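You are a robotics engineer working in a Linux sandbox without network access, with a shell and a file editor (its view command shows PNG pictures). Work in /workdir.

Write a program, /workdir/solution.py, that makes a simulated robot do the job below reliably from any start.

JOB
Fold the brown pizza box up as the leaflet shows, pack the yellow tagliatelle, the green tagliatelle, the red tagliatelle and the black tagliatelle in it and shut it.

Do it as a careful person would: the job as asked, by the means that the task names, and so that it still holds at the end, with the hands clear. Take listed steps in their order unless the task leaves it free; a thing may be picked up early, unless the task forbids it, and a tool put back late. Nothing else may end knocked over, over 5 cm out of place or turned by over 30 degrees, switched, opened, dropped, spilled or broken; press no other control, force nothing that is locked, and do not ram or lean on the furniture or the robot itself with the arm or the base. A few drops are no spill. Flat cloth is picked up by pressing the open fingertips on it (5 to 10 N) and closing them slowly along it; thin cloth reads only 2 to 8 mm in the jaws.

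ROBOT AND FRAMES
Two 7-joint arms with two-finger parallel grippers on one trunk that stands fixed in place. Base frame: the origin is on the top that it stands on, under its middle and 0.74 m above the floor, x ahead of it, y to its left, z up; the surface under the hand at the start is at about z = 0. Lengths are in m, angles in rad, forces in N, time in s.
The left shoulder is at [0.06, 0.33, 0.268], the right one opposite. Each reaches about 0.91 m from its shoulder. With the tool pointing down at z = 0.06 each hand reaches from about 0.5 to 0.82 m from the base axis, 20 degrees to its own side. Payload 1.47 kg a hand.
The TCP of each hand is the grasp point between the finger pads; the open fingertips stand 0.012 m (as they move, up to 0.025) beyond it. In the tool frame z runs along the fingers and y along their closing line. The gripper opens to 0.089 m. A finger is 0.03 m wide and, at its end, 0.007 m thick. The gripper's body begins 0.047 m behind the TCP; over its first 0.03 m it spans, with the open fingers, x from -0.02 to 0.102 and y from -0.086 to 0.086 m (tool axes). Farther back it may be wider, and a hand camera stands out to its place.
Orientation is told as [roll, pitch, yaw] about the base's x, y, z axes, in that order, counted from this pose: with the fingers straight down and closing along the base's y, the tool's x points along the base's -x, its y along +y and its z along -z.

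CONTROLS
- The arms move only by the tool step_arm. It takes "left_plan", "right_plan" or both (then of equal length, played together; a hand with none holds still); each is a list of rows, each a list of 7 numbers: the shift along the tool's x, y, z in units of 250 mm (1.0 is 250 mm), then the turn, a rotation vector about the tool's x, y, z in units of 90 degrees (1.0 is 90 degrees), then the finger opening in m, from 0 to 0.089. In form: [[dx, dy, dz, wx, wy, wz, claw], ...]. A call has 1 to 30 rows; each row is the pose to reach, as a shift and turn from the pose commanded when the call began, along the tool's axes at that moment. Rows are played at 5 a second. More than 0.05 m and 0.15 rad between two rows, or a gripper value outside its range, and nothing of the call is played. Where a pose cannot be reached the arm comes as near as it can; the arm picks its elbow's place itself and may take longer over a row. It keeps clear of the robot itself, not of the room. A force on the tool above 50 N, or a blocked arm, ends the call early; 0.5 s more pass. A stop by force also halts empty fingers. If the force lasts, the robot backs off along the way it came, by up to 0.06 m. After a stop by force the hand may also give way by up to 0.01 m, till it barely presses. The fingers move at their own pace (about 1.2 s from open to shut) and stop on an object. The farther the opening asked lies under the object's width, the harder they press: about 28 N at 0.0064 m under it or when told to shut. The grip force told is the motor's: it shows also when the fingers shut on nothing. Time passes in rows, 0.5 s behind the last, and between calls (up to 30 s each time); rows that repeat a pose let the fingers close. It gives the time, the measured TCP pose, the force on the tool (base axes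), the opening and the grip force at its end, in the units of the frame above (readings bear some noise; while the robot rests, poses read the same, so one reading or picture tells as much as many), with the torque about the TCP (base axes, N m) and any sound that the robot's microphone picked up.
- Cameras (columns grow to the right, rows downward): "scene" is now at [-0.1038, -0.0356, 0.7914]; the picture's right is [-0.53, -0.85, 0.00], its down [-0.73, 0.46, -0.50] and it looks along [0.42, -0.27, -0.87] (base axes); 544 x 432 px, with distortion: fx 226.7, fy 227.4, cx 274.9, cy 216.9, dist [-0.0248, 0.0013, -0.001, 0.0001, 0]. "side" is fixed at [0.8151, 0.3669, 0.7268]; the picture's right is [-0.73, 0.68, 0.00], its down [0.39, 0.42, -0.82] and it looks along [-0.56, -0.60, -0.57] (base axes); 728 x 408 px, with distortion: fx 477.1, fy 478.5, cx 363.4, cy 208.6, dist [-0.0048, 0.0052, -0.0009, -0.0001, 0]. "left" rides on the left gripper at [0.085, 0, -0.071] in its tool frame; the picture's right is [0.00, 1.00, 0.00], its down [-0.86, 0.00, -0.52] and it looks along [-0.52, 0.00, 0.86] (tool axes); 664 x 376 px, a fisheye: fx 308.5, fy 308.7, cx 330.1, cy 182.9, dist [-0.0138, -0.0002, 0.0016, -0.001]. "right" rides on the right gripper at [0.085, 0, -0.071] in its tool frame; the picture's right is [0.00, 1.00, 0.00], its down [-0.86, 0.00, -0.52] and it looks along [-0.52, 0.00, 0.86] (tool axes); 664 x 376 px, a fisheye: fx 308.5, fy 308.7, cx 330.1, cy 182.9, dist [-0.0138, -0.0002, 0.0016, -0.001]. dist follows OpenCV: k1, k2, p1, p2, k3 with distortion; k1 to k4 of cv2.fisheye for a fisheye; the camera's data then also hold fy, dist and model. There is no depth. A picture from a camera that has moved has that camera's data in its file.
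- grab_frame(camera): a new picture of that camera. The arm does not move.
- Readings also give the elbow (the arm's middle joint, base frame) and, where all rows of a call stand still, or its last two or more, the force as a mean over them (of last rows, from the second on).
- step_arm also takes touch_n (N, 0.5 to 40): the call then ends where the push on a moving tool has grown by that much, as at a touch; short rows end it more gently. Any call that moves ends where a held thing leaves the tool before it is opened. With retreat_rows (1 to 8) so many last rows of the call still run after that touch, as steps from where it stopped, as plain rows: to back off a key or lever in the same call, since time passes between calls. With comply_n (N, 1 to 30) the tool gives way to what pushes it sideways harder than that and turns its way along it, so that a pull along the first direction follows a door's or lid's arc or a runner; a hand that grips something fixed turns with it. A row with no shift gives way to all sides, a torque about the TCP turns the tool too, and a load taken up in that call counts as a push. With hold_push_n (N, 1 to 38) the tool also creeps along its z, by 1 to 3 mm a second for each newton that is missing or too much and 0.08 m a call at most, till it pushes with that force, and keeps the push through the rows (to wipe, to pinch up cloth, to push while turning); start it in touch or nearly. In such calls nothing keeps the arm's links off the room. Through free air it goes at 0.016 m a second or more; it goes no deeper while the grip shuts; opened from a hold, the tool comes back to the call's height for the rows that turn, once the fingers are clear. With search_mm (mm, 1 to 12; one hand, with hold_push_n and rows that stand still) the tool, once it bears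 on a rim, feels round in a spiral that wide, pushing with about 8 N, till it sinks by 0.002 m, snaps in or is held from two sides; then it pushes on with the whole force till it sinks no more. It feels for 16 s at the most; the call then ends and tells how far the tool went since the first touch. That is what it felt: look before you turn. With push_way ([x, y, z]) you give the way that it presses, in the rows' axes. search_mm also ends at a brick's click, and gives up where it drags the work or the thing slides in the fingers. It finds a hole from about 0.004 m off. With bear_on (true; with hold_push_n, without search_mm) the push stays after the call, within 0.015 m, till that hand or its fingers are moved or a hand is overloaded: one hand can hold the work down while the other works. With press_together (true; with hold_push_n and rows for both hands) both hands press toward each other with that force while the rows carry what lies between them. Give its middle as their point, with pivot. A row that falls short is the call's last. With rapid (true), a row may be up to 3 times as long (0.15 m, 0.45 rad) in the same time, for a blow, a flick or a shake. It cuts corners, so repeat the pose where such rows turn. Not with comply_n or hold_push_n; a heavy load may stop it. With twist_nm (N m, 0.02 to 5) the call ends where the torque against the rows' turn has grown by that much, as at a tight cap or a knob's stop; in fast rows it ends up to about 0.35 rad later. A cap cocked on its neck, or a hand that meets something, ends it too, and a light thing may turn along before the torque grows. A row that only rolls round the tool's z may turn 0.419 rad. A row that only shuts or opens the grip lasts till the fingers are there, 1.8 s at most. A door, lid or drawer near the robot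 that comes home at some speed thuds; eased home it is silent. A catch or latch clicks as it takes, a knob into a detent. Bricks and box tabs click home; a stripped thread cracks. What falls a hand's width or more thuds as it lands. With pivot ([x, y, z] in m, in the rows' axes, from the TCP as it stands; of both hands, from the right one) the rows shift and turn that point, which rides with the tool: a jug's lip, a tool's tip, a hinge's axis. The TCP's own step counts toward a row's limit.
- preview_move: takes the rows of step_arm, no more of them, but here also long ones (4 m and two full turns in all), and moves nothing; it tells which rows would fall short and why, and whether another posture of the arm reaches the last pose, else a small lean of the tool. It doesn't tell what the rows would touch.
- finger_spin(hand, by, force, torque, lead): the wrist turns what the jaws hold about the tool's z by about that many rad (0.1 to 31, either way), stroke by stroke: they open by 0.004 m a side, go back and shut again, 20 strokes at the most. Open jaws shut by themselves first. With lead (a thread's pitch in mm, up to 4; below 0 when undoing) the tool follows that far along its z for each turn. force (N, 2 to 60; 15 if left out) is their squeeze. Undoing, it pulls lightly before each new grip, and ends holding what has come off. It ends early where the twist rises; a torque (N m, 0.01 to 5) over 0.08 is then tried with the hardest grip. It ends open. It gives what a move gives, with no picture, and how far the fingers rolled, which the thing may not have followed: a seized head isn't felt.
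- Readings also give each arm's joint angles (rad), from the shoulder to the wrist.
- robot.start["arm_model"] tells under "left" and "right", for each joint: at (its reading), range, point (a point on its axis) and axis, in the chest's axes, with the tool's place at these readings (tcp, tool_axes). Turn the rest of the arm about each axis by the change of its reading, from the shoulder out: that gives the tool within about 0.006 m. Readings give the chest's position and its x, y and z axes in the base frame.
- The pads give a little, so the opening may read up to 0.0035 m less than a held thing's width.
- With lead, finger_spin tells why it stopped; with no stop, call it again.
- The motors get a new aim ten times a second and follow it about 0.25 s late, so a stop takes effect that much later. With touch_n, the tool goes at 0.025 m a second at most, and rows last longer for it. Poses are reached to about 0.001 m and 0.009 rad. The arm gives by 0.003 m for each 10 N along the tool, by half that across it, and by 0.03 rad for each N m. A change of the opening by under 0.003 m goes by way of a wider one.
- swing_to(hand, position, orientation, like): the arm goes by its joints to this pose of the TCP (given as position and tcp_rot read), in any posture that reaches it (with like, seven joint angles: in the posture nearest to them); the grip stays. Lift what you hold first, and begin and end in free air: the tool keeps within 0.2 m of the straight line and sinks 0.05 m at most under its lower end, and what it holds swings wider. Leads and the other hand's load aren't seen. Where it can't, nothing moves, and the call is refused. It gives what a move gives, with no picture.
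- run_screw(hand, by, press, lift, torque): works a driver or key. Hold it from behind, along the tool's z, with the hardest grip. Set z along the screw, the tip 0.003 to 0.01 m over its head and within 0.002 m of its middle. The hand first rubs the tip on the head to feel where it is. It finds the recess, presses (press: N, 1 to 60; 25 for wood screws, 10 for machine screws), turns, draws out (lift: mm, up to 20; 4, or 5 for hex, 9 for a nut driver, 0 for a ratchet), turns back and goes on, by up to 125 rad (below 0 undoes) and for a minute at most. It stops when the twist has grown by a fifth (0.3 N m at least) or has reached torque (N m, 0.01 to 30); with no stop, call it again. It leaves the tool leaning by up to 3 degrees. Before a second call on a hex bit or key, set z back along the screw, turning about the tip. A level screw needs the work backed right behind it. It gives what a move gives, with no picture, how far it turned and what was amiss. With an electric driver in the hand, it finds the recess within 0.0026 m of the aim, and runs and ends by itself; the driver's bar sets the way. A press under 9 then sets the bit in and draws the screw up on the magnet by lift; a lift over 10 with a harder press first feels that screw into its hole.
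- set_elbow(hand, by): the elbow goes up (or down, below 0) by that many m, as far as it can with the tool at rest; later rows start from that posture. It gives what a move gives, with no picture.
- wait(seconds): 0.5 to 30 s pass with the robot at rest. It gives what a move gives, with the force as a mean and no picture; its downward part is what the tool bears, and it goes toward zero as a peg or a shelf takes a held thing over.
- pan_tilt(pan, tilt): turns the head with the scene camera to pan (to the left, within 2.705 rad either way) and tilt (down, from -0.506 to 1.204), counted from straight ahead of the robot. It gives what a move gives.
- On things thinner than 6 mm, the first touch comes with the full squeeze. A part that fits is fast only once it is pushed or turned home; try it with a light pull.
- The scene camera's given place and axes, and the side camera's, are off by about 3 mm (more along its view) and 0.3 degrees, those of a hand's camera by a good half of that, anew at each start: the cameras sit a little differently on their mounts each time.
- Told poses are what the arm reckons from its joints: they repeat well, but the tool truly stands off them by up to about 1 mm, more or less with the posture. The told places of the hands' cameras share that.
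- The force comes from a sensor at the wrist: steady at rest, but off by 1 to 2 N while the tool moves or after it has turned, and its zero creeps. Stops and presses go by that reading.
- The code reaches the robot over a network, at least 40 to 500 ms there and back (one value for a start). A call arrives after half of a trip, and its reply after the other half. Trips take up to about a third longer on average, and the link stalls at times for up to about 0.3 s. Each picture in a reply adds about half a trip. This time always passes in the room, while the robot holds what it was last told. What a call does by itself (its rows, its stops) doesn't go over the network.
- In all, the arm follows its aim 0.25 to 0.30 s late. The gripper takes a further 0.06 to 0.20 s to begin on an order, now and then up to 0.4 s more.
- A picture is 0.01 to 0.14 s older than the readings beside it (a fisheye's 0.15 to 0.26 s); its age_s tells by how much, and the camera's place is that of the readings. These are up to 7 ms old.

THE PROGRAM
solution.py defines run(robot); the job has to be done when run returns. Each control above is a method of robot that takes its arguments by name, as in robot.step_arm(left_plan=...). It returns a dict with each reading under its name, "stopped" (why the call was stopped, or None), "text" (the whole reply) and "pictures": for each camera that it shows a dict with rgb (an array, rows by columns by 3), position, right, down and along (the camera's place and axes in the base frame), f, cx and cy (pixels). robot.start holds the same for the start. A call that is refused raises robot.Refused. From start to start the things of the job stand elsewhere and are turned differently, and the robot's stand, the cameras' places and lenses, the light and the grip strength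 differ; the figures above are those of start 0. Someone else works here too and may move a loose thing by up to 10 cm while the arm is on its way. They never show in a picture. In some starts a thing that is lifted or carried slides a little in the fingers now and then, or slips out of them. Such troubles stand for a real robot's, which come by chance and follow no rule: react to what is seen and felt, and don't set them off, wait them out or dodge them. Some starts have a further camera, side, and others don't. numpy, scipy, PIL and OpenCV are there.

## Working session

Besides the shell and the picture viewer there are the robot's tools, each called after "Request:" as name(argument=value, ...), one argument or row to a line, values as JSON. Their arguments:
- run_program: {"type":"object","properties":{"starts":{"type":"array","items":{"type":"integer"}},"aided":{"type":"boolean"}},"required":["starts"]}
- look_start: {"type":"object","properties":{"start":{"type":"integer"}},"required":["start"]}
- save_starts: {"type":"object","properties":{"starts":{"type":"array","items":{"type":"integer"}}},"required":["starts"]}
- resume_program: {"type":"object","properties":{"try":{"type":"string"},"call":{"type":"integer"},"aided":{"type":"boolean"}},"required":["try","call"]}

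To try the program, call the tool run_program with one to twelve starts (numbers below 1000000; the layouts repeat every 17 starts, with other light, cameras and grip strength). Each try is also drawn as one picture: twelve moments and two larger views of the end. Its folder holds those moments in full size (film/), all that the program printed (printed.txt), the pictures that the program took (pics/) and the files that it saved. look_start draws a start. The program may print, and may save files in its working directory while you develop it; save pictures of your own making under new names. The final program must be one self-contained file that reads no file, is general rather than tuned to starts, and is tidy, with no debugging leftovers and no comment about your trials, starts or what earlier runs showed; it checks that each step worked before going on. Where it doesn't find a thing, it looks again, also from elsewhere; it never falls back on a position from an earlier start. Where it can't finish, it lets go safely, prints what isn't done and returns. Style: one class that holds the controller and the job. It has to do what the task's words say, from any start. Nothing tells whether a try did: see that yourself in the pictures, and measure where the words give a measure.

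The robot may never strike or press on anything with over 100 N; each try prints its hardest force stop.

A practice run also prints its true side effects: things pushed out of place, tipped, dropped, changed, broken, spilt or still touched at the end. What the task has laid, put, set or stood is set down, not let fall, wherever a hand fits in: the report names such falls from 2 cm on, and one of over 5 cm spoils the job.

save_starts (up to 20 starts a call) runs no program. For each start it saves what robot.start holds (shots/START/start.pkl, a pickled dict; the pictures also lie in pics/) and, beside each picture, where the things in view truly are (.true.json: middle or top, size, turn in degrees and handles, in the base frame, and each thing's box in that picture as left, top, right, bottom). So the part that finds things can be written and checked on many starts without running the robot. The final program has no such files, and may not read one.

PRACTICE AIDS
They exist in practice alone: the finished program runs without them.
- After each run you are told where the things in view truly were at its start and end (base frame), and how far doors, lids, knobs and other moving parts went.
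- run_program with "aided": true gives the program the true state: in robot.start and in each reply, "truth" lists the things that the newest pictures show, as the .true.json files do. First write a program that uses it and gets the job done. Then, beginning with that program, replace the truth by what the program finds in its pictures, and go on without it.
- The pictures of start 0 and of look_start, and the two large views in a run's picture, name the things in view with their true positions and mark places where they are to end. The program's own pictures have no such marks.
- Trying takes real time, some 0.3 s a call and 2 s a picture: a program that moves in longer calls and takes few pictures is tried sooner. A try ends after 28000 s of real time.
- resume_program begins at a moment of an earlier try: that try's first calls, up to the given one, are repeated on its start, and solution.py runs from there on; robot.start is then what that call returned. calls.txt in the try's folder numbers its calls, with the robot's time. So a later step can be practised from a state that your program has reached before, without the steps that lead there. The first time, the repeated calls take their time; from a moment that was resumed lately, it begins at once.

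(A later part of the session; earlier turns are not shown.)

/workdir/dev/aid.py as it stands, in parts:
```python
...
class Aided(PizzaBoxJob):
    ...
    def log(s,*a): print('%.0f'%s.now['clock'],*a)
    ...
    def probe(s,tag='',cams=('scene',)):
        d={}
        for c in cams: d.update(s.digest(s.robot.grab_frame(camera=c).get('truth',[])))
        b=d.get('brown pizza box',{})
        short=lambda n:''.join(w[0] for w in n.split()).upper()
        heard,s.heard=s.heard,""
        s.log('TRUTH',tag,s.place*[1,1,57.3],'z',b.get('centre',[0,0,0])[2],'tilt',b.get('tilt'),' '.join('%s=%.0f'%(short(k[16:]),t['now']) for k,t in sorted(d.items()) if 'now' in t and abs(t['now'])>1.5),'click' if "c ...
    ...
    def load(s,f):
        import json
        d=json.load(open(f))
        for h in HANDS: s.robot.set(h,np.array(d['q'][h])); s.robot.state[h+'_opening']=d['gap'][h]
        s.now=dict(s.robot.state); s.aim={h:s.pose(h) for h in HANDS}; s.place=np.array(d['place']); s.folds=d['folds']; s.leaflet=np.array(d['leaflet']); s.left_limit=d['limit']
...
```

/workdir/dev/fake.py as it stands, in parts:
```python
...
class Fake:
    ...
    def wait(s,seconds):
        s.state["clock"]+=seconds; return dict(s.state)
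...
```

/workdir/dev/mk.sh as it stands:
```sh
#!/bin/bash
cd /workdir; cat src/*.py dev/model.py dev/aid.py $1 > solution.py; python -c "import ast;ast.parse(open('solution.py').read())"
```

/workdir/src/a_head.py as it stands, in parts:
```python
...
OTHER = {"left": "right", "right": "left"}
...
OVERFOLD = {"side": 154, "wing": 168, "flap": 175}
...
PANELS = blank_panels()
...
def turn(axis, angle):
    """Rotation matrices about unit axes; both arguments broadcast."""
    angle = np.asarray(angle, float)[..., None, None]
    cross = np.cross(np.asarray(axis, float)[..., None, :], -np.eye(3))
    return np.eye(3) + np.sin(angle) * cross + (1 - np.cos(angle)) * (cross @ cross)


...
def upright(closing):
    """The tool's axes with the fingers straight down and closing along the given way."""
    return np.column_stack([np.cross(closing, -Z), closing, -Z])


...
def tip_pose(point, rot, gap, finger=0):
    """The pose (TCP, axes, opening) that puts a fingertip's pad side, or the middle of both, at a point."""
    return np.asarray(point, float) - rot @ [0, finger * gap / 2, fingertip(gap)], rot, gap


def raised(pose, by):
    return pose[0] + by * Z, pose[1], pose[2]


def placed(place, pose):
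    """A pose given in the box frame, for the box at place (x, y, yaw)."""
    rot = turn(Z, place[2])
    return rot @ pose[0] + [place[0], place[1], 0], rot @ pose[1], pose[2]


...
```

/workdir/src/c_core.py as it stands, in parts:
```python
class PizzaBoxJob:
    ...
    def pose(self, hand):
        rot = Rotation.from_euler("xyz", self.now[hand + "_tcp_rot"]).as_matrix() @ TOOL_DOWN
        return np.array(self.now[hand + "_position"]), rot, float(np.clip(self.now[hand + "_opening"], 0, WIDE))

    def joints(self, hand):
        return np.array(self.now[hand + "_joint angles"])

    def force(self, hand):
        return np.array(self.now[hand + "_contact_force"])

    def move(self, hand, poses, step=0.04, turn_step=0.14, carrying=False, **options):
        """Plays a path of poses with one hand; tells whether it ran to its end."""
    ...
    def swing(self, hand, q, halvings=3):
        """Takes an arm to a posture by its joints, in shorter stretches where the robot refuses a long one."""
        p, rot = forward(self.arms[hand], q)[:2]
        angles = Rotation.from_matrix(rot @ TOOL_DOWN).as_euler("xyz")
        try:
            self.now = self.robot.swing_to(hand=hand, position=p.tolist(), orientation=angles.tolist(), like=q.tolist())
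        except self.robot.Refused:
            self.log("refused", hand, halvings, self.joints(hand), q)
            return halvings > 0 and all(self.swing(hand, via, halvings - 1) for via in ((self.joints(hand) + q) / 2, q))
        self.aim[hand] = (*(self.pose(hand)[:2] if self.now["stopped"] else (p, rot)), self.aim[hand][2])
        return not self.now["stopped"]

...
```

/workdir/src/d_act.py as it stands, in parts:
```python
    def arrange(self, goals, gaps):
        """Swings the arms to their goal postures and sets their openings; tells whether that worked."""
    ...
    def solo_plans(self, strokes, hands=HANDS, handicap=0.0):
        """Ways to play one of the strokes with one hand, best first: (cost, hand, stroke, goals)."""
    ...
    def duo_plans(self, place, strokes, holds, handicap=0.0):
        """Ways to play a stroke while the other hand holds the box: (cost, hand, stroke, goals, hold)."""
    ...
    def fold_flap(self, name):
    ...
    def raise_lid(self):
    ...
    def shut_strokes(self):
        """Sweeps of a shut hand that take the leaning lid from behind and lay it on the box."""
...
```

```bash
cd /workdir && cat runs/033_start2/printed.txt | cut -c1-220 | head -90; cat runs/033_start2/calls.txt | sed -n 165,300p | cut -c1-100 | head -140; ls runs/036_start2 runs/036_start2/pics | head -50
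```

```text
304 drag 0.67 right 22
312 drag touch [ 0.2 -1.5  4. ]
315 drag end [-2.5  1.9 12.8] [-0.6  6.3 -0.6]
318 TRUTH dragged [ 0.297 -0.08   7.548] z 0.002 tilt 0 LBE=81 LS=89 RBE=82 RS=89 WT=81  (20s)
318 plan 0.97 left 2 [-0.12   0.224  0.03 ]
328 press right [ 1.  -4.5 12.3]
329 press right [-2.4 -7.2 22.5]
330 press right [-4.2 -9.  30.9]
331 press right [-5.6 -7.1 35.1]
332 (array([0.087, 0.225, 0.   ]), array([1., 0., 0.]), ('rim', 1))
335 floor -0.0 [-1.7  0.7  2.9]
336 edge -0.004 [9.1 2.7 0.1] [5.444 0.946 1.8  ]
337 edge -0.0067 [12.8  4.2  0. ] [7.843 1.104 2.7  ]
339 arc 0.0012 [ 7.7 -0.2  3.6] [-7.6 -4.  35.1]
344 over [1.8 0.6 4.2]
352 TRUTH folded [ 0.294 -0.081  6.872] z 0.002 tilt 0 LBE=81 LS=89 RBE=82 RFE=90 RLW=162 RS=89  (60s)
355 TRUTH right lid wing [ 0.294 -0.081  6.895] z 0.002 tilt 0 LBE=81 LS=89 RBE=82 RFE=90 RLW=96 RS=89  (65s)
355 plan 2.45 right 7 [0.03  0.287 0.03 ]
371 press left [-3.   0.6 14.5]
372 press left [ 0.   0.7 25.6]
373 press left [ 1.6  2.9 36.5]
374 press left [ 3.9  1.3 39. ]
374 (array([-0.087,  0.255,  0.   ]), array([-1., -0., -0.]), ('rim', -1))
377 floor 0.0003 [ 0.2 -2.2  4.9]
378 edge -0.004 [-6.5 -2.3  3.9] [-4.78  -0.055  1.   ]
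379 edge -0.0077 [-11.   -3.7   5. ] [-8.322 -0.595  1.1  ]
380 edge -0.0097 [-12.8  -3.3   5.1] [-10.22   -0.837   1.1  ]
382 arc 0.0006 [-20.2  -8.4   9.4] [ 4.4  1.2 38.5]
386 over [-1.4  0.   4.1]
394 TRUTH folded [ 0.296 -0.081  7.189] z 0.002 tilt 0 IW=98 LBE=81 LLW=163 LS=89 RBE=82 RLW=96 RS=89  (108s)
398 TRUTH left lid wing [ 0.296 -0.081  7.275] z 0.002 tilt 0 LBE=81 LLW=97 LS=89 RBE=82 RLW=96 RS=89 WT=81  (113s)
398 plan 2.09 left 7 [0.031 0.166 0.03 ]
406 press right [-1.4 -3.5 11.5]
407 press right [-3.2 -7.1 21.8]
408 press right [ -5.2 -10.8  33. ]
409 press right [-1.8 -8.9 32.4]
410 (array([0.025, 0.333, 0.   ]), array([0., 1., 0.]), ('rim', -1))
413 floor 0.0003 [-0.9 -0.6  5.4]
414 edge -0.004 [-4.4 15.3  7.6] [-0.814  6.019  1.   ]
416 arc 0.0021 [-0.6  5.6  2.8] [-1.7 -9.1 36.1]
421 over [-2.2  1.7  7.6]
428 TRUTH folded [ 0.298 -0.079  7.239] z 0.002 tilt 0 IW=98 LBE=81 LLW=96 LS=89 LF=172 RBE=82 RLW=96 RS=89  (148s)
432 TRUTH lid flap [ 0.297 -0.08   7.275] z 0.002 tilt 0 LBE=81 LLW=96 LS=89 LF=103 RBE=82 RLW=96 RS=89 WT=81  (152s)
432 plan 2.44 left 11 [ 0.065 -0.106  0.085]
452 press right [ 0.7 -1.1  0.5]
453 press right [-0.2 -1.3  3.8]
454 press right [-0.4 -1.7 10.9]
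455 press right [-1.7 -1.8 15.1]
460 pinch 0.0027
463 lifted [-0.9  4.1  4.1] [ 1.2 -2.8 12.4]
463 TRUTH lifted [ 0.297 -0.082  7.843] z 0.002 tilt 0 BW=84 IW=99 L=-2 LF=103 RBE=89 RFE=91 RLW=94 RS=89 WT=80  (185s)
474 NOT OK left None ["left hand out of reach, approached as far as the arm can: row 1 (row 1: the arm can't take that pose from this posture; short by 0.0 m and 0.052 rad)"]
477 TRUTH raised [ 0.296 -0.081  8.253] z 0.002 tilt 0 BW=27 FW=90 IW=99 LBE=82 RBE=82 RFE=90 RLW=94 RS=89 WT=80  (200s)
477 pick 0.34 right 4
486 grasp 0.0548 15.2 [ 0.6 -0.4  0.4]
488 lifted 0.0548 [ 0.4 -0.4 -0.2]
488 room [-0.006 -0.001  0.006  0.003  0.014 -0.001 -0.006 -0.001  0.006  0.003  0.014 -0.001]
488 put 0.58 right 10
499 down [ 0.9 -0.7  1. ]
502 pick 0.21 right 8
511 grasp 0.0544 12.3 [ 0.8 -1.2  0.5]
514 lifted 0.0544 [ 1.  -0.6  0. ]
514 room [-0.006 -0.001  0.014  0.003  0.006 -0.001 -0.006 -0.001  0.014  0.003  0.006 -0.001]
514 put 0.03 right 10
522 down [ 0.7 -0.9  0.4]
525 pick 2.26 right 8
540 grasp 0.0536 11.8 [ 0.6 -1.1  0.9]
542 lifted 0.0536 [ 0.8 -0.8  0. ]
542 room [-0.006 -0.001 -0.001 -0.007 -0.001 -0.001 -0.006 -0.001 -0.001 -0.007 -0.001 -0.001]
542 put 0.55 right 11
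542 refused it found no way there; nothing moved
542 put 0.56 right 7
542 refused it found no way there; nothing moved
542 put 0.57 right 5
542 refused it found no way there; nothing moved
542 put 0.64 right 10
542 refused it found no way there; nothing moved
542 pick 2.08 right 0
542 refused it found no way there; nothing moved
542 pick 2.08 right 4
542 refused it found no way there; nothing moved
542 pick 2.08 right 10
542 refused it found no way there; nothing moved
542 pick 2.08 right 9
542 refused it found no way there; nothing moved
542 TRUTH packed [ 0.296 -0.081  8.077] z 0.002 tilt 0 FW=90 IW=99 LLW=96 LS=89 L=4 LF=103 RFE=90 RLW=94 WT=80  (285s)
542 shut 0.65 right 8
563 refused it found no way there; nothing moved
563 shut 0.65 right 11
563 refused it found no way there; nothing moved
165 292.7 s step_arm
166 292.9 s grab_frame
167 295.6 s step_arm
168 295.9 s grab_frame
169 301.7 s step_arm
170 303.5 s step_arm
171 305.6 s swing_to
172 308.6 s swing_to
173 310.1 s step_arm
174 311.3 s step_arm
175 312.4 s step_arm
176 315.4 s step_arm
177 316.6 s step_arm
178 317.9 s step_arm
179 318.1 s grab_frame
180 318.4 s grab_frame
181 322.3 s step_arm
182 324.1 s swing_to
183 326.0 s swing_to
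184 327.2 s step_arm
185 328.4 s step_arm
186 329.3 s step_arm
187 330.4 s step_arm
188 331.3 s step_arm
189 332.3 s step_arm
190 333.8 s step_arm
191 334.9 s step_arm
192 336.2 s step_arm
193 337.2 s step_arm
194 339.4 s step_arm
195 341.2 s step_arm
196 343.9 s step_arm
197 351.6 s wait
198 351.8 s grab_frame
199 353.4 s step_arm
200 355.1 s step_arm
201 355.3 s grab_frame
202 361.1 s swing_to
203 364.8 s swing_to
204 368.7 s swing_to
205 370.1 s step_arm
206 371.2 s step_arm
207 372.2 s step_arm
208 373.3 s step_arm
209 374.3 s step_arm
210 375.4 s step_arm
211 376.6 s step_arm
212 378.0 s step_arm
213 378.9 s step_arm
214 379.9 s step_arm
215 382.0 s step_arm
216 383.8 s step_arm
217 386.5 s step_arm
218 394.2 s wait
219 394.4 s grab_frame
220 395.9 s step_arm
221 397.6 s step_arm
222 397.9 s grab_frame
223 402.6 s swing_to
224 404.1 s swing_to
225 405.3 s step_arm
226 406.5 s step_arm
227 407.4 s step_arm
228 408.4 s step_arm
229 409.3 s step_arm
230 410.3 s step_arm
231 411.6 s step_arm
232 412.8 s step_arm
233 414.2 s step_arm
234 416.3 s step_arm
235 418.1 s step_arm
236 420.8 s step_arm
237 428.5 s wait
238 428.8 s grab_frame
239 430.2 s step_arm
240 432.0 s step_arm
241 432.3 s grab_frame
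242 441.8 s swing_to
243 443.4 s swing_to
244 448.3 s swing_to
245 449.9 s step_arm
246 451.1 s step_arm
247 452.4 s step_arm
248 453.4 s step_arm
249 454.4 s step_arm
250 455.3 s step_arm
251 456.4 s step_arm
252 457.5 s step_arm
253 459.9 s step_arm
254 463.2 s step_arm
255 463.4 s grab_frame
256 471.2 s wait
257 473.7 s step_arm
258 474.8 s step_arm
259 476.7 s step_arm
260 476.9 s grab_frame
261 477.2 s grab_frame
262 480.1 s swing_to
263 482.1 s step_arm
264 483.8 s step_arm
265 485.9 s step_arm
266 487.2 s step_arm
267 488.4 s wait
268 492.1 s swing_to
269 494.1 s swing_to
270 496.3 s swing_to
271 498.0 s step_arm
272 499.1 s step_arm
273 500.5 s step_arm
274 501.9 s step_arm
275 504.2 s swing_to
276 506.0 s swing_to
277 507.3 s step_arm
278 508.9 s step_arm
279 511.1 s step_arm
280 512.5 s step_arm
281 513.7 s wait
282 516.0 s swing_to
283 518.5 s swing_to
284 520.1 s step_arm
285 522.0 s step_arm
286 523.2 s step_arm
287 524.6 s step_arm
288 527.9 s swing_to
289 530.4 s swing_to
290 533.9 s swing_to
291 535.2 s step_arm
292 536.9 s step_arm
293 539.5 s step_arm
294 540.8 s step_arm
295 542.1 s wait
296 561.2 s grab_frame
297 561.5 s grab_frame
298 563.2 s step_arm
299 568.7 s grab_frame
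300 569.0 s grab_frame
runs/036_start2:
calls.txt
film
film.png
pics
printed.txt
solution.py

runs/036_start2/pics:
368_right.json
368_right.png
373_right.json
373_right.png
374_scene.json
374_scene.png
376_right.json
376_right.png
377_scene.json
377_scene.png
379_right.json
379_right.png
380_scene.json
380_scene.png
382_right.json
382_right.png
383_scene.json
383_scene.png
385_right.json
385_right.png
386_scene.json
386_scene.png
388_right.json
388_right.png
389_scene.json
389_scene.png
392_scene.json
392_scene.png
393_side.json
393_side.png
394_left.json
394_left.png
```

```bash
cd /workdir && cat runs/036_start2/printed.txt runs/037_start2/printed.txt | cut -c1-220; python - <<'E'
import json,glob
for f in sorted(glob.glob('/workdir/runs/037_start2/pics/*.true.json'))[:1]:
    d=json.load(open(f))
    for t in d['things']: print(t)
E
```

```text
567 pick 0.73 right 33 -0.55
576 grasp 0.0544 16.5 [ 0.4 -0.4  0.5]
578 put 0.45 right 11 0.006273620149575037
584 down [ 0.9 -1.1  0.3]
587 TRUTH packed [ 0.296 -0.081  8.253] z 0.002 tilt 0 BW=27 FW=90 IW=99 LBE=82 LS=89 RBE=82 RFE=90 RS=89 WT=80  (20s)
587 shut 0.67 right 4
601 [ 0.6 -0.2 -0.1]
601 TRUTH  [ 0.296 -0.081  8.162] z 0.002 tilt 0 BW=76 IW=99 LBE=88 LLW=96 LS=89 L=15 LF=103 RBE=88 RLW=94 RS=89 WT=80  (37s)
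604 [ 1.1 -0.3  0.8]
604 TRUTH  [ 0.296 -0.084  8.283] z 0.002 tilt 0 BW=90 FW=90 IW=99 LBE=90 LLW=96 LS=89 L=49 LF=102 RLW=94 RS=89 WT=80  (44s)
607 [ 1.  -0.5  0.9]
607 TRUTH  [ 0.296 -0.083  8.306] z 0.002 tilt 0 BW=90 FW=90 IW=99 LLW=96 LS=89 L=69 LF=102 RBE=90 RLW=94 RS=89 WT=80  (49s)
608 [ 0.8 -0.2  1. ]
608 TRUTH  [ 0.296 -0.083  8.29 ] z 0.002 tilt 0 BW=90 FW=90 IW=99 LLW=96 LS=89 L=79 LF=102 RBE=90 RLW=94 RS=89 WT=80  (54s)
610 [ 1.1 -0.4  1.4]
610 TRUTH  [ 0.296 -0.083  8.23 ] z 0.002 tilt 0 BW=90 FW=90 IW=99 LLW=96 LS=89 L=89 LF=102 RBE=90 RLW=94 RS=89 WT=80  (58s)
612 [ 0.7 -0.3  1.6]
612 TRUTH  [ 0.296 -0.083  8.23 ] z 0.002 tilt 0 BW=90 FW=90 IW=99 LLW=96 LS=89 L=91 LF=102 RBE=90 RLW=94 RS=89 WT=80  (63s)
622 TRUTH shut [ 0.296 -0.083  8.192] z 0.002 tilt 0 BW=85 FW=90 IW=99 LBE=89 LLW=96 LS=89 L=69 LF=102 RBE=89 RLW=94 RS=89 WT=80  (78s)
621 deeper [ 0.3 -0.6  2.1] 0.0752 
621 TRUTH  [ 0.296 -0.083  8.23 ] z 0.002 tilt 0 BW=90 FW=90 IW=99 LLW=96 LS=90 L=92 LF=102 RLW=94 RS=90 WT=80  (5s)
623 deeper [-1.7 -2.5  8. ] 0.0749 
623 TRUTH  [ 0.296 -0.083  8.244] z 0.002 tilt 0 BW=90 FW=90 IW=99 LLW=96 LS=90 L=92 LF=102 RLW=94 RS=90 WT=80  (9s)
625 deeper [-3.6 -4.7 15.5] 0.0744 
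625 TRUTH  [ 0.296 -0.082  8.124] z 0.002 tilt 0 BW=90 FW=90 IW=99 LLW=96 LS=90 L=92 LF=102 RLW=94 RS=90 WT=80  (13s)
627 deeper [-4.4 -6.3 20.6] 0.0743 
627 TRUTH  [ 0.297 -0.082  8.027] z 0.002 tilt 0 BW=90 FW=90 IW=99 LLW=96 LS=90 L=92 LF=102 RLW=94 RS=90 WT=80  (17s)
637 up [ 0.4 -0.6  0.6] 0.0855 
637 TRUTH  [ 0.297 -0.082  8.116] z 0.002 tilt 0 BW=88 FW=90 IW=99 LLW=96 LS=90 L=91 LF=102 RLW=94 RS=90 WT=80  (31s)
639 up [ 1.  -0.7  0.5] 0.1259 
639 TRUTH  [ 0.297 -0.082  8.111] z 0.002 tilt 0 BW=86 FW=90 IW=99 LLW=96 LS=90 L=78 LF=102 RLW=94 RS=90 WT=80  (35s)
642 up [ 0.7 -0.6  0.2] 0.2457 
642 TRUTH  [ 0.297 -0.082  8.178] z 0.002 tilt 0 FW=90 IW=99 LLW=96 LS=90 L=62 LF=102 RLW=94 RS=90 WT=80  (41s)
642 TRUTH  [ 0.297 -0.082  8.07 ] z 0.002 tilt 0 BW=83 FW=90 IW=99 LBE=89 LLW=96 LS=90 L=62 LF=102 RBE=89 RLW=94 RS=90 WT=80  (42s)
```

```bash
cd /workdir && ls runs/037_start2 runs/037_start2/pics; python - <<'E'
import json,glob
fs=sorted(glob.glob('/workdir/shots/2/pics/*.true.json'))
d=json.load(open(fs[0]))
print(fs, d.keys())
seen=set()
for f in fs:
    for t in json.load(open(f))['things']:
        if t['name'] not in seen: seen.add(t['name']); print(t)
E
```

```text
runs/037_start2:
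calls.txt
film
film.png
pics
printed.txt
solution.py

runs/037_start2/pics:
394_right.json
394_right.png
395_scene.json
395_scene.png
397_right.json
397_right.png
398_scene.json
398_scene.png
400_right.json
400_right.png
401_scene.json
401_scene.png
403_right.json
403_right.png
404_scene.json
404_scene.png
407_right.json
407_right.png
408_scene.json
408_scene.png
410_right.json
410_right.png
411_scene.json
411_scene.png
413_right.json
413_right.png
414_scene.json
414_scene.png
415_side.json
415_side.png
['/workdir/shots/2/pics/000_left.true.json', '/workdir/shots/2/pics/000_right.true.json', '/workdir/shots/2/pics/000_scene.true.json', '/workdir/shots/2/pics/000_side.true.json'] dict_keys(['time_s', 'things'])
{'name': 'brown pizza box', 'centre': [0.11, -0.165, 0.002], 'size': [0.183, 0.193, 0.003], 'yaw': 2.0, 'tilt': 0, 'foot_top_z': [0.0, 0.003], 'box': [132, -161, 336, -96]}
{'name': 'yellow tagliatelle', 'centre': [0.391, -0.491, 0.014], 'size': [0.055, 0.054, 0.028], 'yaw': 91.0, 'tilt': 0, 'foot_top_z': [0.0, 0.028], 'box': [9, 57, 50, 113]}
{'name': 'brown pizza box inside', 'top': [0.11, -0.163, 0.003], 'size': [0.156, 0.156], 'yaw': 2.0}
{'name': 'green tagliatelle', 'centre': [0.557, -0.528, 0.014], 'size': [0.055, 0.054, 0.028], 'yaw': 1.0, 'tilt': 0, 'foot_top_z': [0.0, 0.028]}
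{'name': 'red tagliatelle', 'centre': [0.14, -0.466, 0.026], 'size': [0.055, 0.054, 0.028], 'yaw': 175.0, 'tilt': 0, 'foot_top_z': [0.012, 0.04]}
{'name': 'black tagliatelle', 'centre': [0.147, -0.554, 0.026], 'size': [0.055, 0.054, 0.028], 'yaw': -145.0, 'tilt': 0, 'foot_top_z': [0.012, 0.04]}
{'name': 'leaflet', 'centre': [0.51, -0.165, 0.133], 'size': [0.42, 0.193, 0.265], 'yaw': -94.0, 'tilt': 0, 'foot_top_z': [0.0, 0.265], 'box': [-8, 54, 483, 419]}
{'name': 'brown pizza box right back ear', 'centre': [0.224, -0.038, 0.002], 'handles': [[0.219, -0.016, 0.002]], 'moves': 'turns', 'axis': [1.0, 0.03, 0.0], 'pivot': [0.226, -0.068, 0.002], 'now': 0.0, 'shut_open': [90.0, 0.0], 'box': [333, -139, 407, -94]}
{'name': 'brown pizza box right side', 'centre': [0.228, -0.161, 0.002], 'moves': 'turns', 'axis': [0.03, -1.0, 0.0], 'pivot': [0.201, -0.162, 0.002], 'now': 0.0, 'shut_open': [90.0, 0.0], 'box': [128, -141, 335, -56]}
{'name': 'pasta board', 'centre': [0.093, -0.514, 0.006], 'size': [0.16, 0.2, 0.012], 'yaw': -85.0, 'tilt': 0, 'foot_top_z': [0.0, 0.012]}
{'name': 'brown pizza box right lid wing', 'centre': [0.21, 0.083, 0.002], 'handles': [[0.226, 0.096, 0.002]], 'moves': 'turns', 'axis': [0.03, -1.0, 0.0], 'pivot': [0.189, 0.079, 0.002], 'now': 0.0, 'shut_open': [90.0, 0.0], 'box': [396, -144, 569, -56]}
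{'name': 'brown pizza box right front ear', 'centre': [0.232, -0.283, 0.002], 'handles': [[0.228, -0.306, 0.002]], 'moves': 'turns', 'axis': [-1.0, -0.03, 0.0], 'pivot': [0.231, -0.254, 0.002], 'now': -0.0, 'shut_open': [90.0, 0.0], 'box': [87, -110, 173, -39]}
{'name': 'brown pizza box back wall', 'centre': [0.106, -0.041, 0.002], 'moves': 'turns', 'axis': [1.0, 0.03, 0.0], 'pivot': [0.107, -0.068, 0.002], 'now': -0.0, 'shut_open': [90.0, 0.0], 'box': [335, -161, 397, -135]}
{'name': 'crumb tray', 'centre': [0.37, -0.62, 0.01], 'size': [0.148, 0.056, 0.02], 'yaw': -3.0, 'tilt': 0, 'foot_top_z': [0.0, 0.02], 'box': [-11, 52, 25, 134]}
{'name': 'brown pizza box lid', 'centre': [0.102, 0.077, 0.002], 'moves': 'turns', 'axis': [1.0, 0.03, 0.0], 'pivot': [0.105, -0.015, 0.002], 'now': 0.0, 'shut_open': [90.0, 0.0], 'box': [387, -158, 561, -89]}
```

View /workdir/runs/037_start2/film.png

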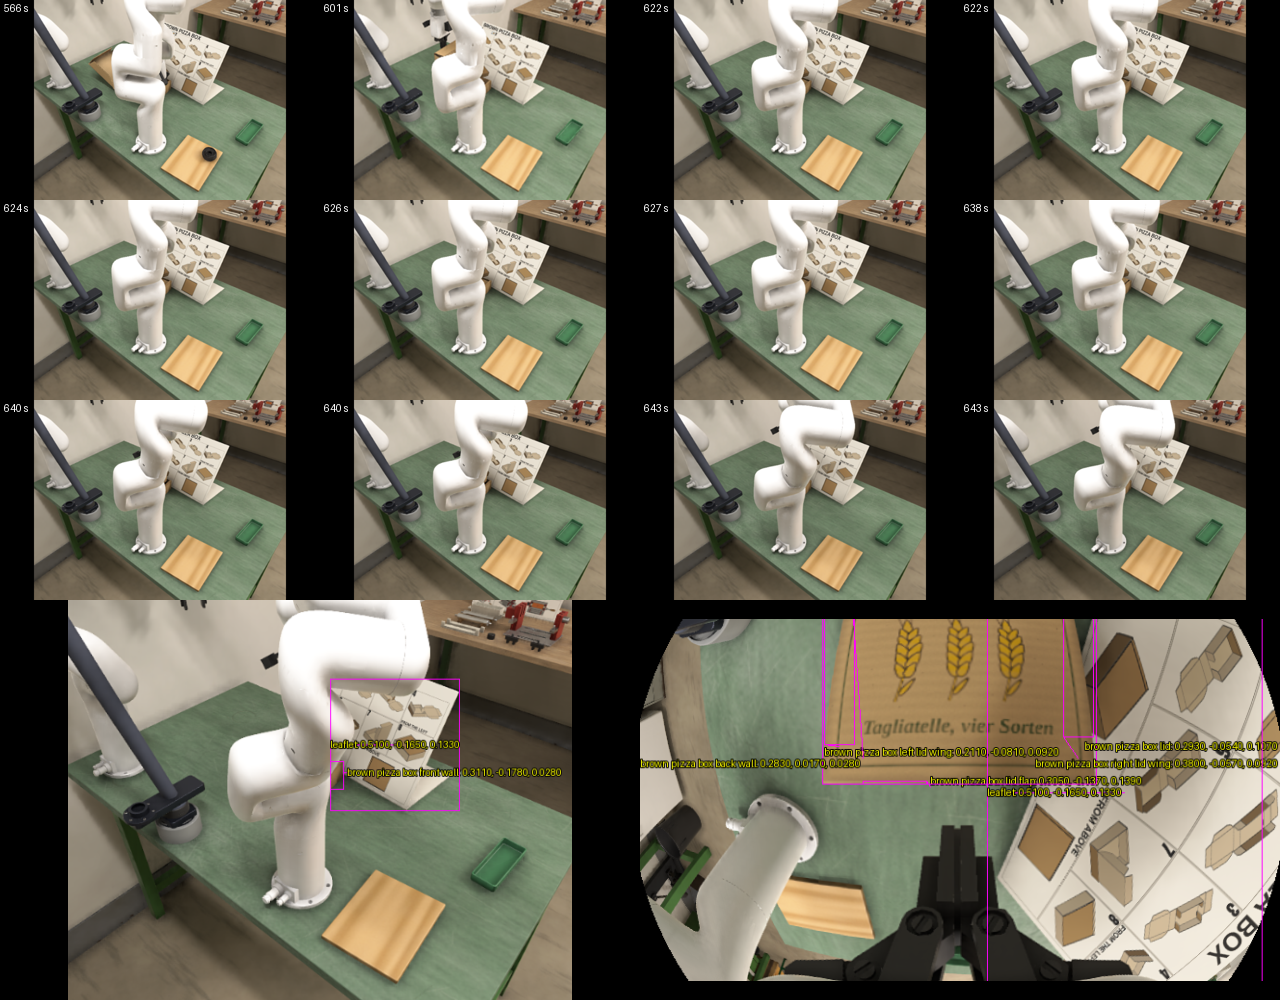

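```bash
cd /workdir && sed -n '/^def run/,$p' runs/033_start2/solution.py; sed -n '/^def run/,$p' runs/032_start2/solution.py; cat runs/032_start2/printed.txt | cut -c1-200 | tail -20
```

```text
def run(robot):
    j=Aided(robot,(0.51,-0.165,-94)); j.place=np.array([0.286,-0.024,0.197])
    j.folds={k:88 for k in PANELS if 'side' in k or 'ear' in k or k in('front wall','wall top','inner wall')}
    p,R,g=j.aim['left']; j.move('left',[(p+0.004*Z,R,g),(p+0.012*Z,R,g),(p+0.1*Z,R,g)])
    j.drag([(0.28,-0.15,0)]); j.probe('dragged',('scene','left'))
    for n in('right lid wing','left lid wing','lid flap'):
        j.fold_flap(n); j.folds[n]=100; j.probe(n)
    j.raise_lid(); j.folds['back wall']=50; j.probe('raised',('scene','side'))
    for c,spot in (((0.391,-0.491,0.014),(0.039,0.037)),((0.557,-0.528,0.014),(-0.039,0.037)),((0.14,-0.466,0.026),(0.039,-0.037)),((0.147,-0.554,0.026),(-0.039,-0.037))):
        j.pack(np.array(c),spot)
    j.probe('packed',('scene','right'))
    j.shut_lid(); j.probe('shut',('scene','side','left'))
def run(robot):
    j=Aided(robot,(0.51,-0.165,-94)); hand='right'
    j.place=np.array([0.286,-0.024,0.197]); inward=turn(Z,0.197)@Y
    def go(d,gap,tag):
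        p,R,_=j.aim[hand]
        if d is None: j.now=robot.wait(seconds=gap)
        else: j.move(hand,[(p+d,R,gap)]*3,step=0.004)
        j.log(tag,j.force(hand),j.now[hand+'_opening'],j.now[hand+'_grasp_force'],'CLICK' if 'click' in j.now['text'] else ''); j.probe('',(hand,))
    go(-0.008*Z-0.002*inward,0.012,'near')
    go(0*Z,0.0,'shut')
    go(0*Z,0.007,'light')
    for k in range(6):
        go(-0.003*Z-0.0005*inward,0.007,'more')
        if 'click' in j.heard or j.force(hand)[2]>39: break
    go(None,4,'dwell')
    go(0*Z,0.0,'shut')
    go(0*Z,0.03,'open')
    go(0.09*Z,0.03,'up')
276 shut [ 1.9 -4.6  3.9] 0.0097 20.1 
276 TRUTH  [ 0.286 -0.024 11.143] z 0.001 tilt 0 FW=90 IW=121 LBE=81 LS=88 RBE=82 RS=88 WT=58  (8s)
278 light [ 0.4 -0.7  0.1] 0.0097 6.3 
278 TRUTH  [ 0.286 -0.024 11.143] z 0.001 tilt 0 FW=90 IW=120 LBE=81 LS=88 RBE=82 RS=88 WT=60  (15s)
280 more [-0.3 -6.  12.1] 0.0101 6.3 
280 TRUTH  [ 0.286 -0.024 11.143] z 0.001 tilt 0 FW=90 IW=119 LBE=81 LS=88 RBE=82 RS=88 WT=60  (19s)
282 more [-2.7 -6.8 19.1] 0.0101 7.1 
282 TRUTH  [ 0.286 -0.024 11.143] z 0.001 tilt 0 FW=90 IW=118 LBE=81 LS=88 RBE=82 RS=88 WT=61  (24s)
284 more [-3.9 -8.2 26.8] 0.0101 7.9 
284 TRUTH  [ 0.286 -0.024 11.242] z 0.001 tilt 0 FW=90 IW=111 LBE=81 LS=88 RBE=82 RS=88 WT=69  (28s)
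286 more [-4.2 -7.3 31.7] 0.0101 8.7 CLICK
286 TRUTH  [ 0.286 -0.024 11.222] z 0.001 tilt 0 FW=90 IW=100 LBE=81 LS=89 RBE=82 RS=89 WT=81 click (33s)
291 dwell [-2.2 -8.6 29.9] 0.0101 8.1 
291 TRUTH  [ 0.286 -0.024 11.222] z 0.001 tilt 0 FW=90 IW=99 LBE=81 LS=89 RBE=82 RS=89 WT=81 click (41s)
293 shut [-3.6 -7.2 29.8] 0.0105 21.2 
293 TRUTH  [ 0.286 -0.024 11.374] z 0.001 tilt 0 FW=90 IW=98 LBE=81 LS=89 RBE=82 RS=89 WT=82 click (46s)
296 open [ 0.8 -0.9  3.8] 0.0296 0.1 
296 TRUTH  [ 0.286 -0.024 11.222] z 0.001 tilt 0 FW=90 IW=98 LBE=81 LS=89 RBE=82 RS=89 WT=81 click (52s)
302 up [ 0.6 -0.3  0.2] 0.0296 0.0 
302 TRUTH  [ 0.286 -0.024 11.374] z 0.001 tilt 0 FW=90 IW=98 LBE=81 LS=89 RBE=82 RS=89 WT=81 click (63s)
```

```bash
cd /workdir && cat > dev/x4.py <<'E'
def run(robot):
    j=Aided(robot,(0.51,-0.165,-94)); j.place=np.array([0.297,-0.08,0.1317])
    j.folds={k:88 for k in PANELS if 'side' in k or 'ear' in k or k in('front wall','wall top','inner wall')}
    OVERFOLD.update(wing=157,flap=165)
    for n in('right lid wing','left lid wing','lid flap'):
        j.fold_flap(n); j.folds[n]=92; j.probe(n)
    j.raise_lid(); j.folds['back wall']=30; j.probe('raised',('scene',))
    strokes = [[placed(j.place, pose) for pose in stroke] for stroke in j.shut_strokes()]
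    for cost, hand, which, goals in j.solo_plans(strokes)[:4]:
        if j.arrange(goals, {hand: 0.0}): break
    stroke = strokes[which]
    for part in (stroke[1:8], stroke[8:13], stroke[13:15], stroke[15:16], stroke[16:17]):
        j.move(hand, part, step=0.02); j.log(j.force(hand)); j.probe("", (hand,))
    def go(d,tag):
        p,R,_=j.aim[hand]
        j.move(hand,[(p+d,R,0.0)]*2,step=0.02)
        j.log(tag,j.force(hand),j.pose(hand)[0][2]); j.probe('',(hand,))
    for k in range(4):
        go(-0.004*Z,'deeper')
        if j.force(hand)[2]>10: break
    go(0.02*Z,'up'); go(0.04*Z,'up'); go(0.1*Z,'up'); j.now=robot.wait(seconds=10); j.probe('',('scene','side'))
E
dev/mk.sh dev/x4.py
```

```text
(no output)
```

Request:
resume_program(
  try="033_start2",
  call=178,
  aided=true,
)

```text
start 2: the program ran to its end; ended at 527 s after 124 calls; force stops 3, the hardest at 71 N; side effects: none; picture: runs/038_start2/film.png
truly, at the start (base frame, m): brown pizza box middle [0.11, -0.165, 0.002], turned 2.0 degrees; yellow tagliatelle middle [0.391, -0.491, 0.014], turned 91.0 degrees; brown pizza box inside top [0.11, -0.163, 0.003], turned 2.0 degrees; green tagliatelle middle [0.557, -0.528, 0.014], turned 1.0 degrees; red tagliatelle middle [0.14, -0.466, 0.026], turned 175.0 degrees; black tagliatelle middle [0.147, -0.554, 0.026], turned -145.0 degrees; leaflet middle [0.51, -0.165, 0.133], turned -94.0 degrees; brown pizza box right back ear middle [0.224, -0.038, 0.002], turned to 0.0 degrees (shut 90.0, open 0.0); brown pizza box right side middle [0.228, -0.161, 0.002], turned to 0.0 degrees (shut 90.0, open 0.0); pasta board middle [0.093, -0.514, 0.006], turned -85.0 degrees; brown pizza box right lid wing middle [0.21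, 0.083, 0.002], turned to 0.0 degrees (shut 90.0, open 0.0); brown pizza box right front ear middle [0.232, -0.283, 0.002], turned to -0.0 degrees (shut 90.0, open 0.0); brown pizza box back wall middle [0.106, -0.041, 0.002], turned to -0.0 degrees (shut 90.0, open 0.0); crumb tray middle [0.37, -0.62, 0.01], turned -3.0 degrees; brown pizza box lid middle [0.102, 0.077, 0.002], turned to 0.0 degrees (shut 90.0, open 0.0)
truly, at the end (base frame, m): brown pizza box middle [0.31, -0.214, 0.002], turned 3.0 degrees; yellow tagliatelle middle [0.391, -0.491, 0.014], turned 91.0 degrees; brown pizza box inside top [0.31, -0.212, 0.003], turned 3.0 degrees; green tagliatelle middle [0.557, -0.528, 0.014], turned 1.0 degrees; red tagliatelle middle [0.14, -0.466, 0.026], turned 175.0 degrees; black tagliatelle middle [0.147, -0.554, 0.026], turned -145.0 degrees; brown pizza box lid flap middle [0.298, -0.014, 0.202], turned to 97.1 degrees (shut 90.0, open 0.0); brown pizza box right lid wing middle [0.387, -0.046, 0.126], turned to 89.8 degrees (shut 90.0, open 0.0); brown pizza box lid middle [0.3, -0.033, 0.113], turned to 30.5 degrees (shut 90.0, open 0.0); brown pizza box left lid wing middle [0.213, -0.056, 0.126], turned to 89.3 degrees (shut 90.0, open 0.0); brown pizza box right back ear middle [0.367, -0.115, 0.028], turned to 86.0 degrees (shut 90.0, open 0.0); brown pizza box left back ear middle [0.243, -0.123, 0.028], turned to 86.3 degrees (shut 90.0, open 0.0); brown pizza box back wall middle [0.303, -0.096, 0.016], turned to 33.5 degrees (shut 90.0, open 0.0); leaflet middle [0.513, -0.166, 0.133], turned -94.0 degrees; brown pizza box right side middle [0.401, -0.209, 0.028], turned to 90.2 degrees (shut 90.0, open 0.0); brown pizza box left side middle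 [0.219, -0.219, 0.028], turned to 90.4 degrees (shut 90.0, open 0.0)
truly, parts that move: brown pizza box right back ear turns from 90 (shut) to 0 (open) degrees: 0 at the start, 0 to 88.7 on the way, 86 at the end; brown pizza box right side turns from 90 (shut) to 0 (open) degrees: 0 at the start, 0 to 90.2 on the way, 90.2 at the end; brown pizza box right lid wing turns from 90 (shut) to 0 (open) degrees: 0 at the start, 0 to 151.9 on the way, 89.8 at the end; brown pizza box right front ear turns from 90 (shut) to 0 (open) degrees: -0 at the start, -0 to 89.8 on the way, 89.6 at the end; brown pizza box back wall turns from 90 (shut) to 0 (open) degrees: -0 at the start, -0.2 to 78.9 on the way, 33.5 at the end; brown pizza box lid turns from 90 (shut) to 0 (open) degrees: 0 at the start, -0.4 to 63.8 on the way, 30.5 at the end; brown pizza box wall top turns from 90 (shut) to 0 (open) degrees: 80.8 at the start, 80 to 80.8 on the way, 80 at the end; brown pizza box inner wall turns from 90 (shut) to 0 (open) degrees: 98.3 at the start, 98.3 to 98.9 on the way, 98.9 at the end
  -0.278 -0.138  2.667 -0.052  0.754  2.145] [ 0.633 -0.257 -0.126  2.668 -0.045  0.731  2.25 ]
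453 plan 1.98 left 10 [ 0.    -0.107  0.085]
463 press right [ 0.6 -0.1 -0.1]
464 press right [ 0.7 -0.5  1.1]
465 press right [-2.4 -2.2 12.5]
466 press right [-0.8 -2.8 13.2]
471 pinch 0.0027
474 lifted [-1.   3.7  4.6] [ 0.6 -1.9 11.3]
474 TRUTH lifted [ 0.3   -0.079  7.4  ] z 0.002 tilt 0 BW=79 IW=99 LS=89 L=16 LF=97 RBE=89 RFE=90 RLW=90 RS=89 WT=80  (206s)
487 TRUTH raised [ 0.299 -0.079  7.107] z 0.002 tilt 0 BW=26 FW=90 IW=99 LS=89 RBE=82 RFE=90 RLW=89 RS=89 WT=80  (224s)
500 [0.4 0.2 0.1]
500 TRUTH  [ 0.306 -0.143  6.606] z 0.002 tilt 0 BW=54 IW=99 LBE=86 LLW=89 LS=89 L=25 LF=97 RLW=89 RS=89 WT=80  (240s)
503 [ 0.6 -0.2  2.8]
503 TRUTH  [ 0.304 -0.187  4.8  ] z 0.002 tilt 0 BW=58 IW=99 LBE=87 LLW=89 LS=89 L=55 LF=97 RLW=89 RS=89 WT=80  (247s)
505 NOT OK right stopped in row 4 (right hand): the force on the tool passed its limit at 67 N (the readings are from after the stop); the commanded pose is now the measured one []
505 [-1.  -0.1  3.3]
505 TRUTH  [ 0.31  -0.195  4.403] z 0.002 tilt 0 BW=54 IW=99 LBE=87 LLW=90 LS=90 L=64 LF=97 RLW=90 RS=90 WT=80  (251s)
507 NOT OK right stopped in row 3 (right hand): the force on the tool passed its limit at 71 N (the readings are from after the stop); the commanded pose is now the measured one []
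507 [-0.5 -0.4  2.5]
507 TRUTH  [ 0.31  -0.198  4.1  ] z 0.002 tilt 0 BW=55 LBE=88 LLW=90 LS=90 L=64 LF=97 RLW=90 RS=90 WT=80  (255s)
508 NOT OK right stopped in row 3 (right hand): the force on the tool passed its limit at 57 N (the readings are from after the stop); the commanded pose is now the measured one []
508 [-1.4 -0.5  4.1]
508 TRUTH  [ 0.31  -0.198  3.739] z 0.002 tilt 0 BW=55 LBE=88 LLW=90 LS=90 L=64 LF=97 RLW=90 RS=90 WT=80  (259s)
510 deeper [-2.8 -2.6 12.3] 0.1701
510 TRUTH  [ 0.311 -0.197  3.661] z 0.002 tilt 0 BW=55 LBE=88 LLW=90 LS=90 L=64 LF=97 RLW=90 RS=90 WT=80  (262s)
511 up [ 0.6 -0.1  0.3] 0.1854
511 TRUTH  [ 0.311 -0.203  3.45 ] z 0.002 tilt 0 BW=60 LBE=88 LLW=89 LS=90 L=52 LF=97 RLW=90 RS=90 WT=80  (266s)
513 up [0.6 0.3 0.1] 0.2256
513 TRUTH  [ 0.31  -0.213  3.155] z 0.002 tilt 0 BW=59 LBE=88 LLW=89 LS=90 L=45 LF=97 RLW=90 RS=90 WT=80  (270s)
515 up [ 0.7 -0.3  0. ] 0.3255
515 TRUTH  [ 0.31  -0.214  3.354] z 0.002 tilt 0 BW=34 LBE=86 LLW=89 LS=90 L=30 LF=97 RBE=86 RLW=90 RS=90  (274s)
526 TRUTH  [ 0.31  -0.214  3.354] z 0.002 tilt 0 BW=34 LBE=86 LLW=89 LS=90 L=30 LF=97 RBE=86 RLW=90 RS=90  (286s)
```

```bash
cd /workdir; cat runs/038_start2/printed.txt | cut -c1-200 | grep -v press | head -50; tail -45 runs/038_start2/calls.txt | head -22
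```

```text
318 plan 0.84 left 2 [-0.12   0.224  0.03 ]
332 (array([0.087, 0.225, 0.   ]), array([1., 0., 0.]), ('rim', 1))
334 floor -0.0001 [-1.9  0.6  4.2]
336 edge -0.004 [9.  3.1 0.1] [5.438 0.649 1.7  ]
337 edge -0.0067 [13.5  3.4  0. ] [7.754 0.909 3.4  ]
339 arc 0.0011 [ 8.9 -1.   3.9] [-7.5 -3.3 33.9]
344 over [2.6 1.8 3.7]
351 TRUTH folded [ 0.295 -0.08   7.123] z 0.002 tilt 0 IW=98 LBE=81 LS=89 RBE=82 RLW=152 RS=89  (43s)
355 TRUTH right lid wing [ 0.295 -0.081  7.058] z 0.002 tilt 0 LBE=81 LS=89 RBE=82 RLW=90 RS=89 WT=81  (48s)
355 plan 2.12 right 3 [0.06  0.318 0.03 ]
372 (array([-0.087,  0.285,  0.   ]), array([-1., -0., -0.]), ('rim', -1))
374 floor 0.0004 [ 0.4 -1.6  3.7]
376 edge -0.004 [-6.6 -2.4  4.2] [-4.523 -0.44   0.9  ]
377 edge -0.0076 [-10.9  -3.5   5. ] [-7.922 -0.885  1.   ]
378 edge -0.0097 [-12.4  -3.3   4.9] [-9.861 -1.138  1.   ]
380 arc 0.0002 [-18.6  -8.8   7.9] [ 5.4  1.8 33.8]
384 over [-1.8  0.2  4.3]
392 TRUTH folded [ 0.299 -0.081  7.409] z 0.002 tilt 0 IW=98 LBE=81 LLW=151 LS=89 RBE=82 RLW=90 RS=89  (96s)
395 TRUTH left lid wing [ 0.299 -0.081  7.637] z 0.002 tilt 0 LBE=81 LLW=89 LS=89 RBE=82 RLW=90 RS=89 WT=81  (101s)
395 plan 2.09 left 3 [0.06  0.173 0.027]
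401 refused left 3 [ 0.197 -0.07   0.152  2.276 -0.284  1.    -0.452] [-1.053 -0.608  0.806  2.518 -1.983 -0.517 -1.838]
403 refused left 2 [-0.4   -0.335  0.452  2.398 -1.154  0.246 -1.136] [-1.053 -0.608  0.806  2.518 -1.983 -0.517 -1.838]
403 refused left 1 [-0.4   -0.335  0.452  2.398 -1.154  0.246 -1.136] [-0.726 -0.471  0.629  2.458 -1.568 -0.135 -1.487]
403 refused left 0 [-0.4   -0.335  0.452  2.398 -1.154  0.246 -1.136] [-0.563 -0.403  0.541  2.428 -1.361  0.055 -1.312]
403 plan 2.17 left 7 [0.03  0.173 0.027]
403 refused left 3 [-0.4   -0.335  0.452  2.398 -1.154  0.246 -1.136] [-1.376 -0.599  1.101  2.655 -2.469 -0.905 -2.25 ]
403 refused left 2 [-0.4   -0.335  0.452  2.398 -1.154  0.246 -1.136] [-0.888 -0.467  0.776  2.526 -1.811 -0.329 -1.693]
403 refused left 1 [-0.4   -0.335  0.452  2.398 -1.154  0.246 -1.136] [-0.644 -0.401  0.614  2.462 -1.483 -0.042 -1.414]
403 refused left 0 [-0.4   -0.335  0.452  2.398 -1.154  0.246 -1.136] [-0.522 -0.368  0.533  2.43  -1.318  0.102 -1.275]
403 plan 2.35 left 3 [0.031 0.166 0.03 ]
415 (array([0.05 , 0.333, 0.   ]), array([0., 1., 0.]), ('rim', -1))
418 floor 0.0003 [-0.9  0.8  4.1]
419 edge -0.004 [-2.2 15.5  5.1] [-0.747  5.758  1.1  ]
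421 arc 0.0018 [-0.7  5.7  2.9] [-0.5 -8.5 33.9]
426 over [-1.3  1.1  3.2]
433 TRUTH folded [ 0.3   -0.078  7.617] z 0.002 tilt 0 IW=98 LBE=81 LLW=89 LS=89 LF=164 RBE=82 RLW=90 RS=89  (157s)
437 TRUTH lid flap [ 0.3   -0.08   7.757] z 0.002 tilt 0 LBE=81 LLW=89 LS=89 LF=97 RBE=82 RLW=90 RS=89 WT=81  (164s)
437 plan 1.88 left 11 [ 0.065 -0.106  0.085]
448 refused left 3 [ 0.133 -0.429 -0.096  2.641 -0.047  0.929  1.353] [ 0.633 -0.257 -0.126  2.668 -0.045  0.731  2.25 ]
450 refused left 2 [ 0.351 -0.34  -0.072  2.653 -0.038  0.833  1.799] [ 0.633 -0.257 -0.126  2.668 -0.045  0.731  2.25 ]
451 refused left 1 [ 0.501 -0.298 -0.106  2.662 -0.044  0.782  2.03 ] [ 0.633 -0.257 -0.126  2.668 -0.045  0.731  2.25 ]
453 refused left 0 [ 0.59  -0.278 -0.138  2.667 -0.052  0.754  2.145] [ 0.633 -0.257 -0.126  2.668 -0.045  0.731  2.25 ]
453 plan 1.98 left 10 [ 0.    -0.107  0.085]
471 pinch 0.0027
474 lifted [-1.   3.7  4.6] [ 0.6 -1.9 11.3]
474 TRUTH lifted [ 0.3   -0.079  7.4  ] z 0.002 tilt 0 BW=79 IW=99 LS=89 L=16 LF=97 RBE=89 RFE=90 RLW=90 RS=89 WT=80  (206s)
487 TRUTH raised [ 0.299 -0.079  7.107] z 0.002 tilt 0 BW=26 FW=90 IW=99 LS=89 RBE=82 RFE=90 RLW=89 RS=89 WT=80  (224s)
500 [0.4 0.2 0.1]
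500 TRUTH  [ 0.306 -0.143  6.606] z 0.002 tilt 0 BW=54 IW=99 LBE=86 LLW=89 LS=89 L=25 LF=97 RLW=89 RS=89 WT=80  (240s)
503 [ 0.6 -0.2  2.8]
246 449.9 s swing_to
247 451.4 s swing_to
248 452.7 s swing_to
249 454.9 s swing_to
250 459.4 s swing_to
251 461.0 s step_arm
252 462.2 s step_arm
253 463.4 s step_arm
254 464.3 s step_arm
255 465.3 s step_arm
256 466.2 s step_arm
257 467.2 s step_arm
258 468.4 s step_arm
259 470.8 s step_arm
260 473.9 s step_arm
261 474.1 s grab_frame
262 481.9 s wait
263 483.9 s step_arm
264 485.0 s step_arm
265 486.8 s step_arm
266 487.0 s grab_frame
267 489.9 s swing_to
```

```bash
cd /workdir && python - <<'E'
import re
s=open('src/c_core.py').read()
s=s.replace('''        except self.robot.Refused:
            self.log("refused", hand, halvings, self.joints(hand), q)''','''        except self.robot.Refused as why:
            self.log("refused", why, hand, halvings, self.joints(hand), q, self.joints(OTHER[hand]))''')
open('src/c_core.py','w').write(s)
E
cat > dev/x4.py <<'E'
def run(robot):
    j=Aided(robot,(0.51,-0.165,-94)); j.place=np.array([0.299,-0.079,0.124])
    j.folds={k:88 for k in PANELS if 'side' in k or 'ear' in k or 'wing' in k or 'flap' in k or k in('front wall','wall top','inner wall')}
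    j.folds['back wall']=27
    strokes = j.shut_strokes()
    holds=[]
    for x in (-0.05,0,0.05):
        for lean in (0.5,0.8):
            for sg in (1,-1):
                rot=turn(X,lean)@upright(sg*X)
                t=tip_pose([x,-0.098-0.015*np.cos(lean)-0.001,0.022],rot,0.0); holds.append([raised(t,0.085),t])
    for cost, hand, which, goals,hold in j.duo_plans(j.place,strokes,holds)[:4]:
        j.log(cost,hand,which,hold)
        if j.arrange(goals, {'left': 0.0,'right':0.0}): break
    else: return
    j.move(OTHER[hand],[placed(j.place,holds[hold][1])])
    stroke = [placed(j.place,p) for p in strokes[which]]
    for part in (stroke[1:8], stroke[8:13], stroke[13:15], stroke[15:16], stroke[16:17]):
        ok=j.move(hand, part, step=0.02,touch_n=10); j.log(j.force(hand)); j.probe("", (hand,))
    def go(d,tag):
        p,R,_=j.aim[hand]
        j.move(hand,[(p+d,R,0.0)]*2,step=0.02)
        j.log(tag,j.force(hand),j.pose(hand)[0][2]); j.probe('',(hand,))
    for k in range(4):
        go(-0.004*Z,'deeper')
        if j.force(hand)[2]>10: break
    go(0.02*Z,'up'); go(0.04*Z,'up'); go(0.1*Z,'up'); j.now=robot.wait(seconds=10); j.probe('',('scene','side'))
E
dev/mk.sh dev/x4.py
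```

```text
(no output)
```

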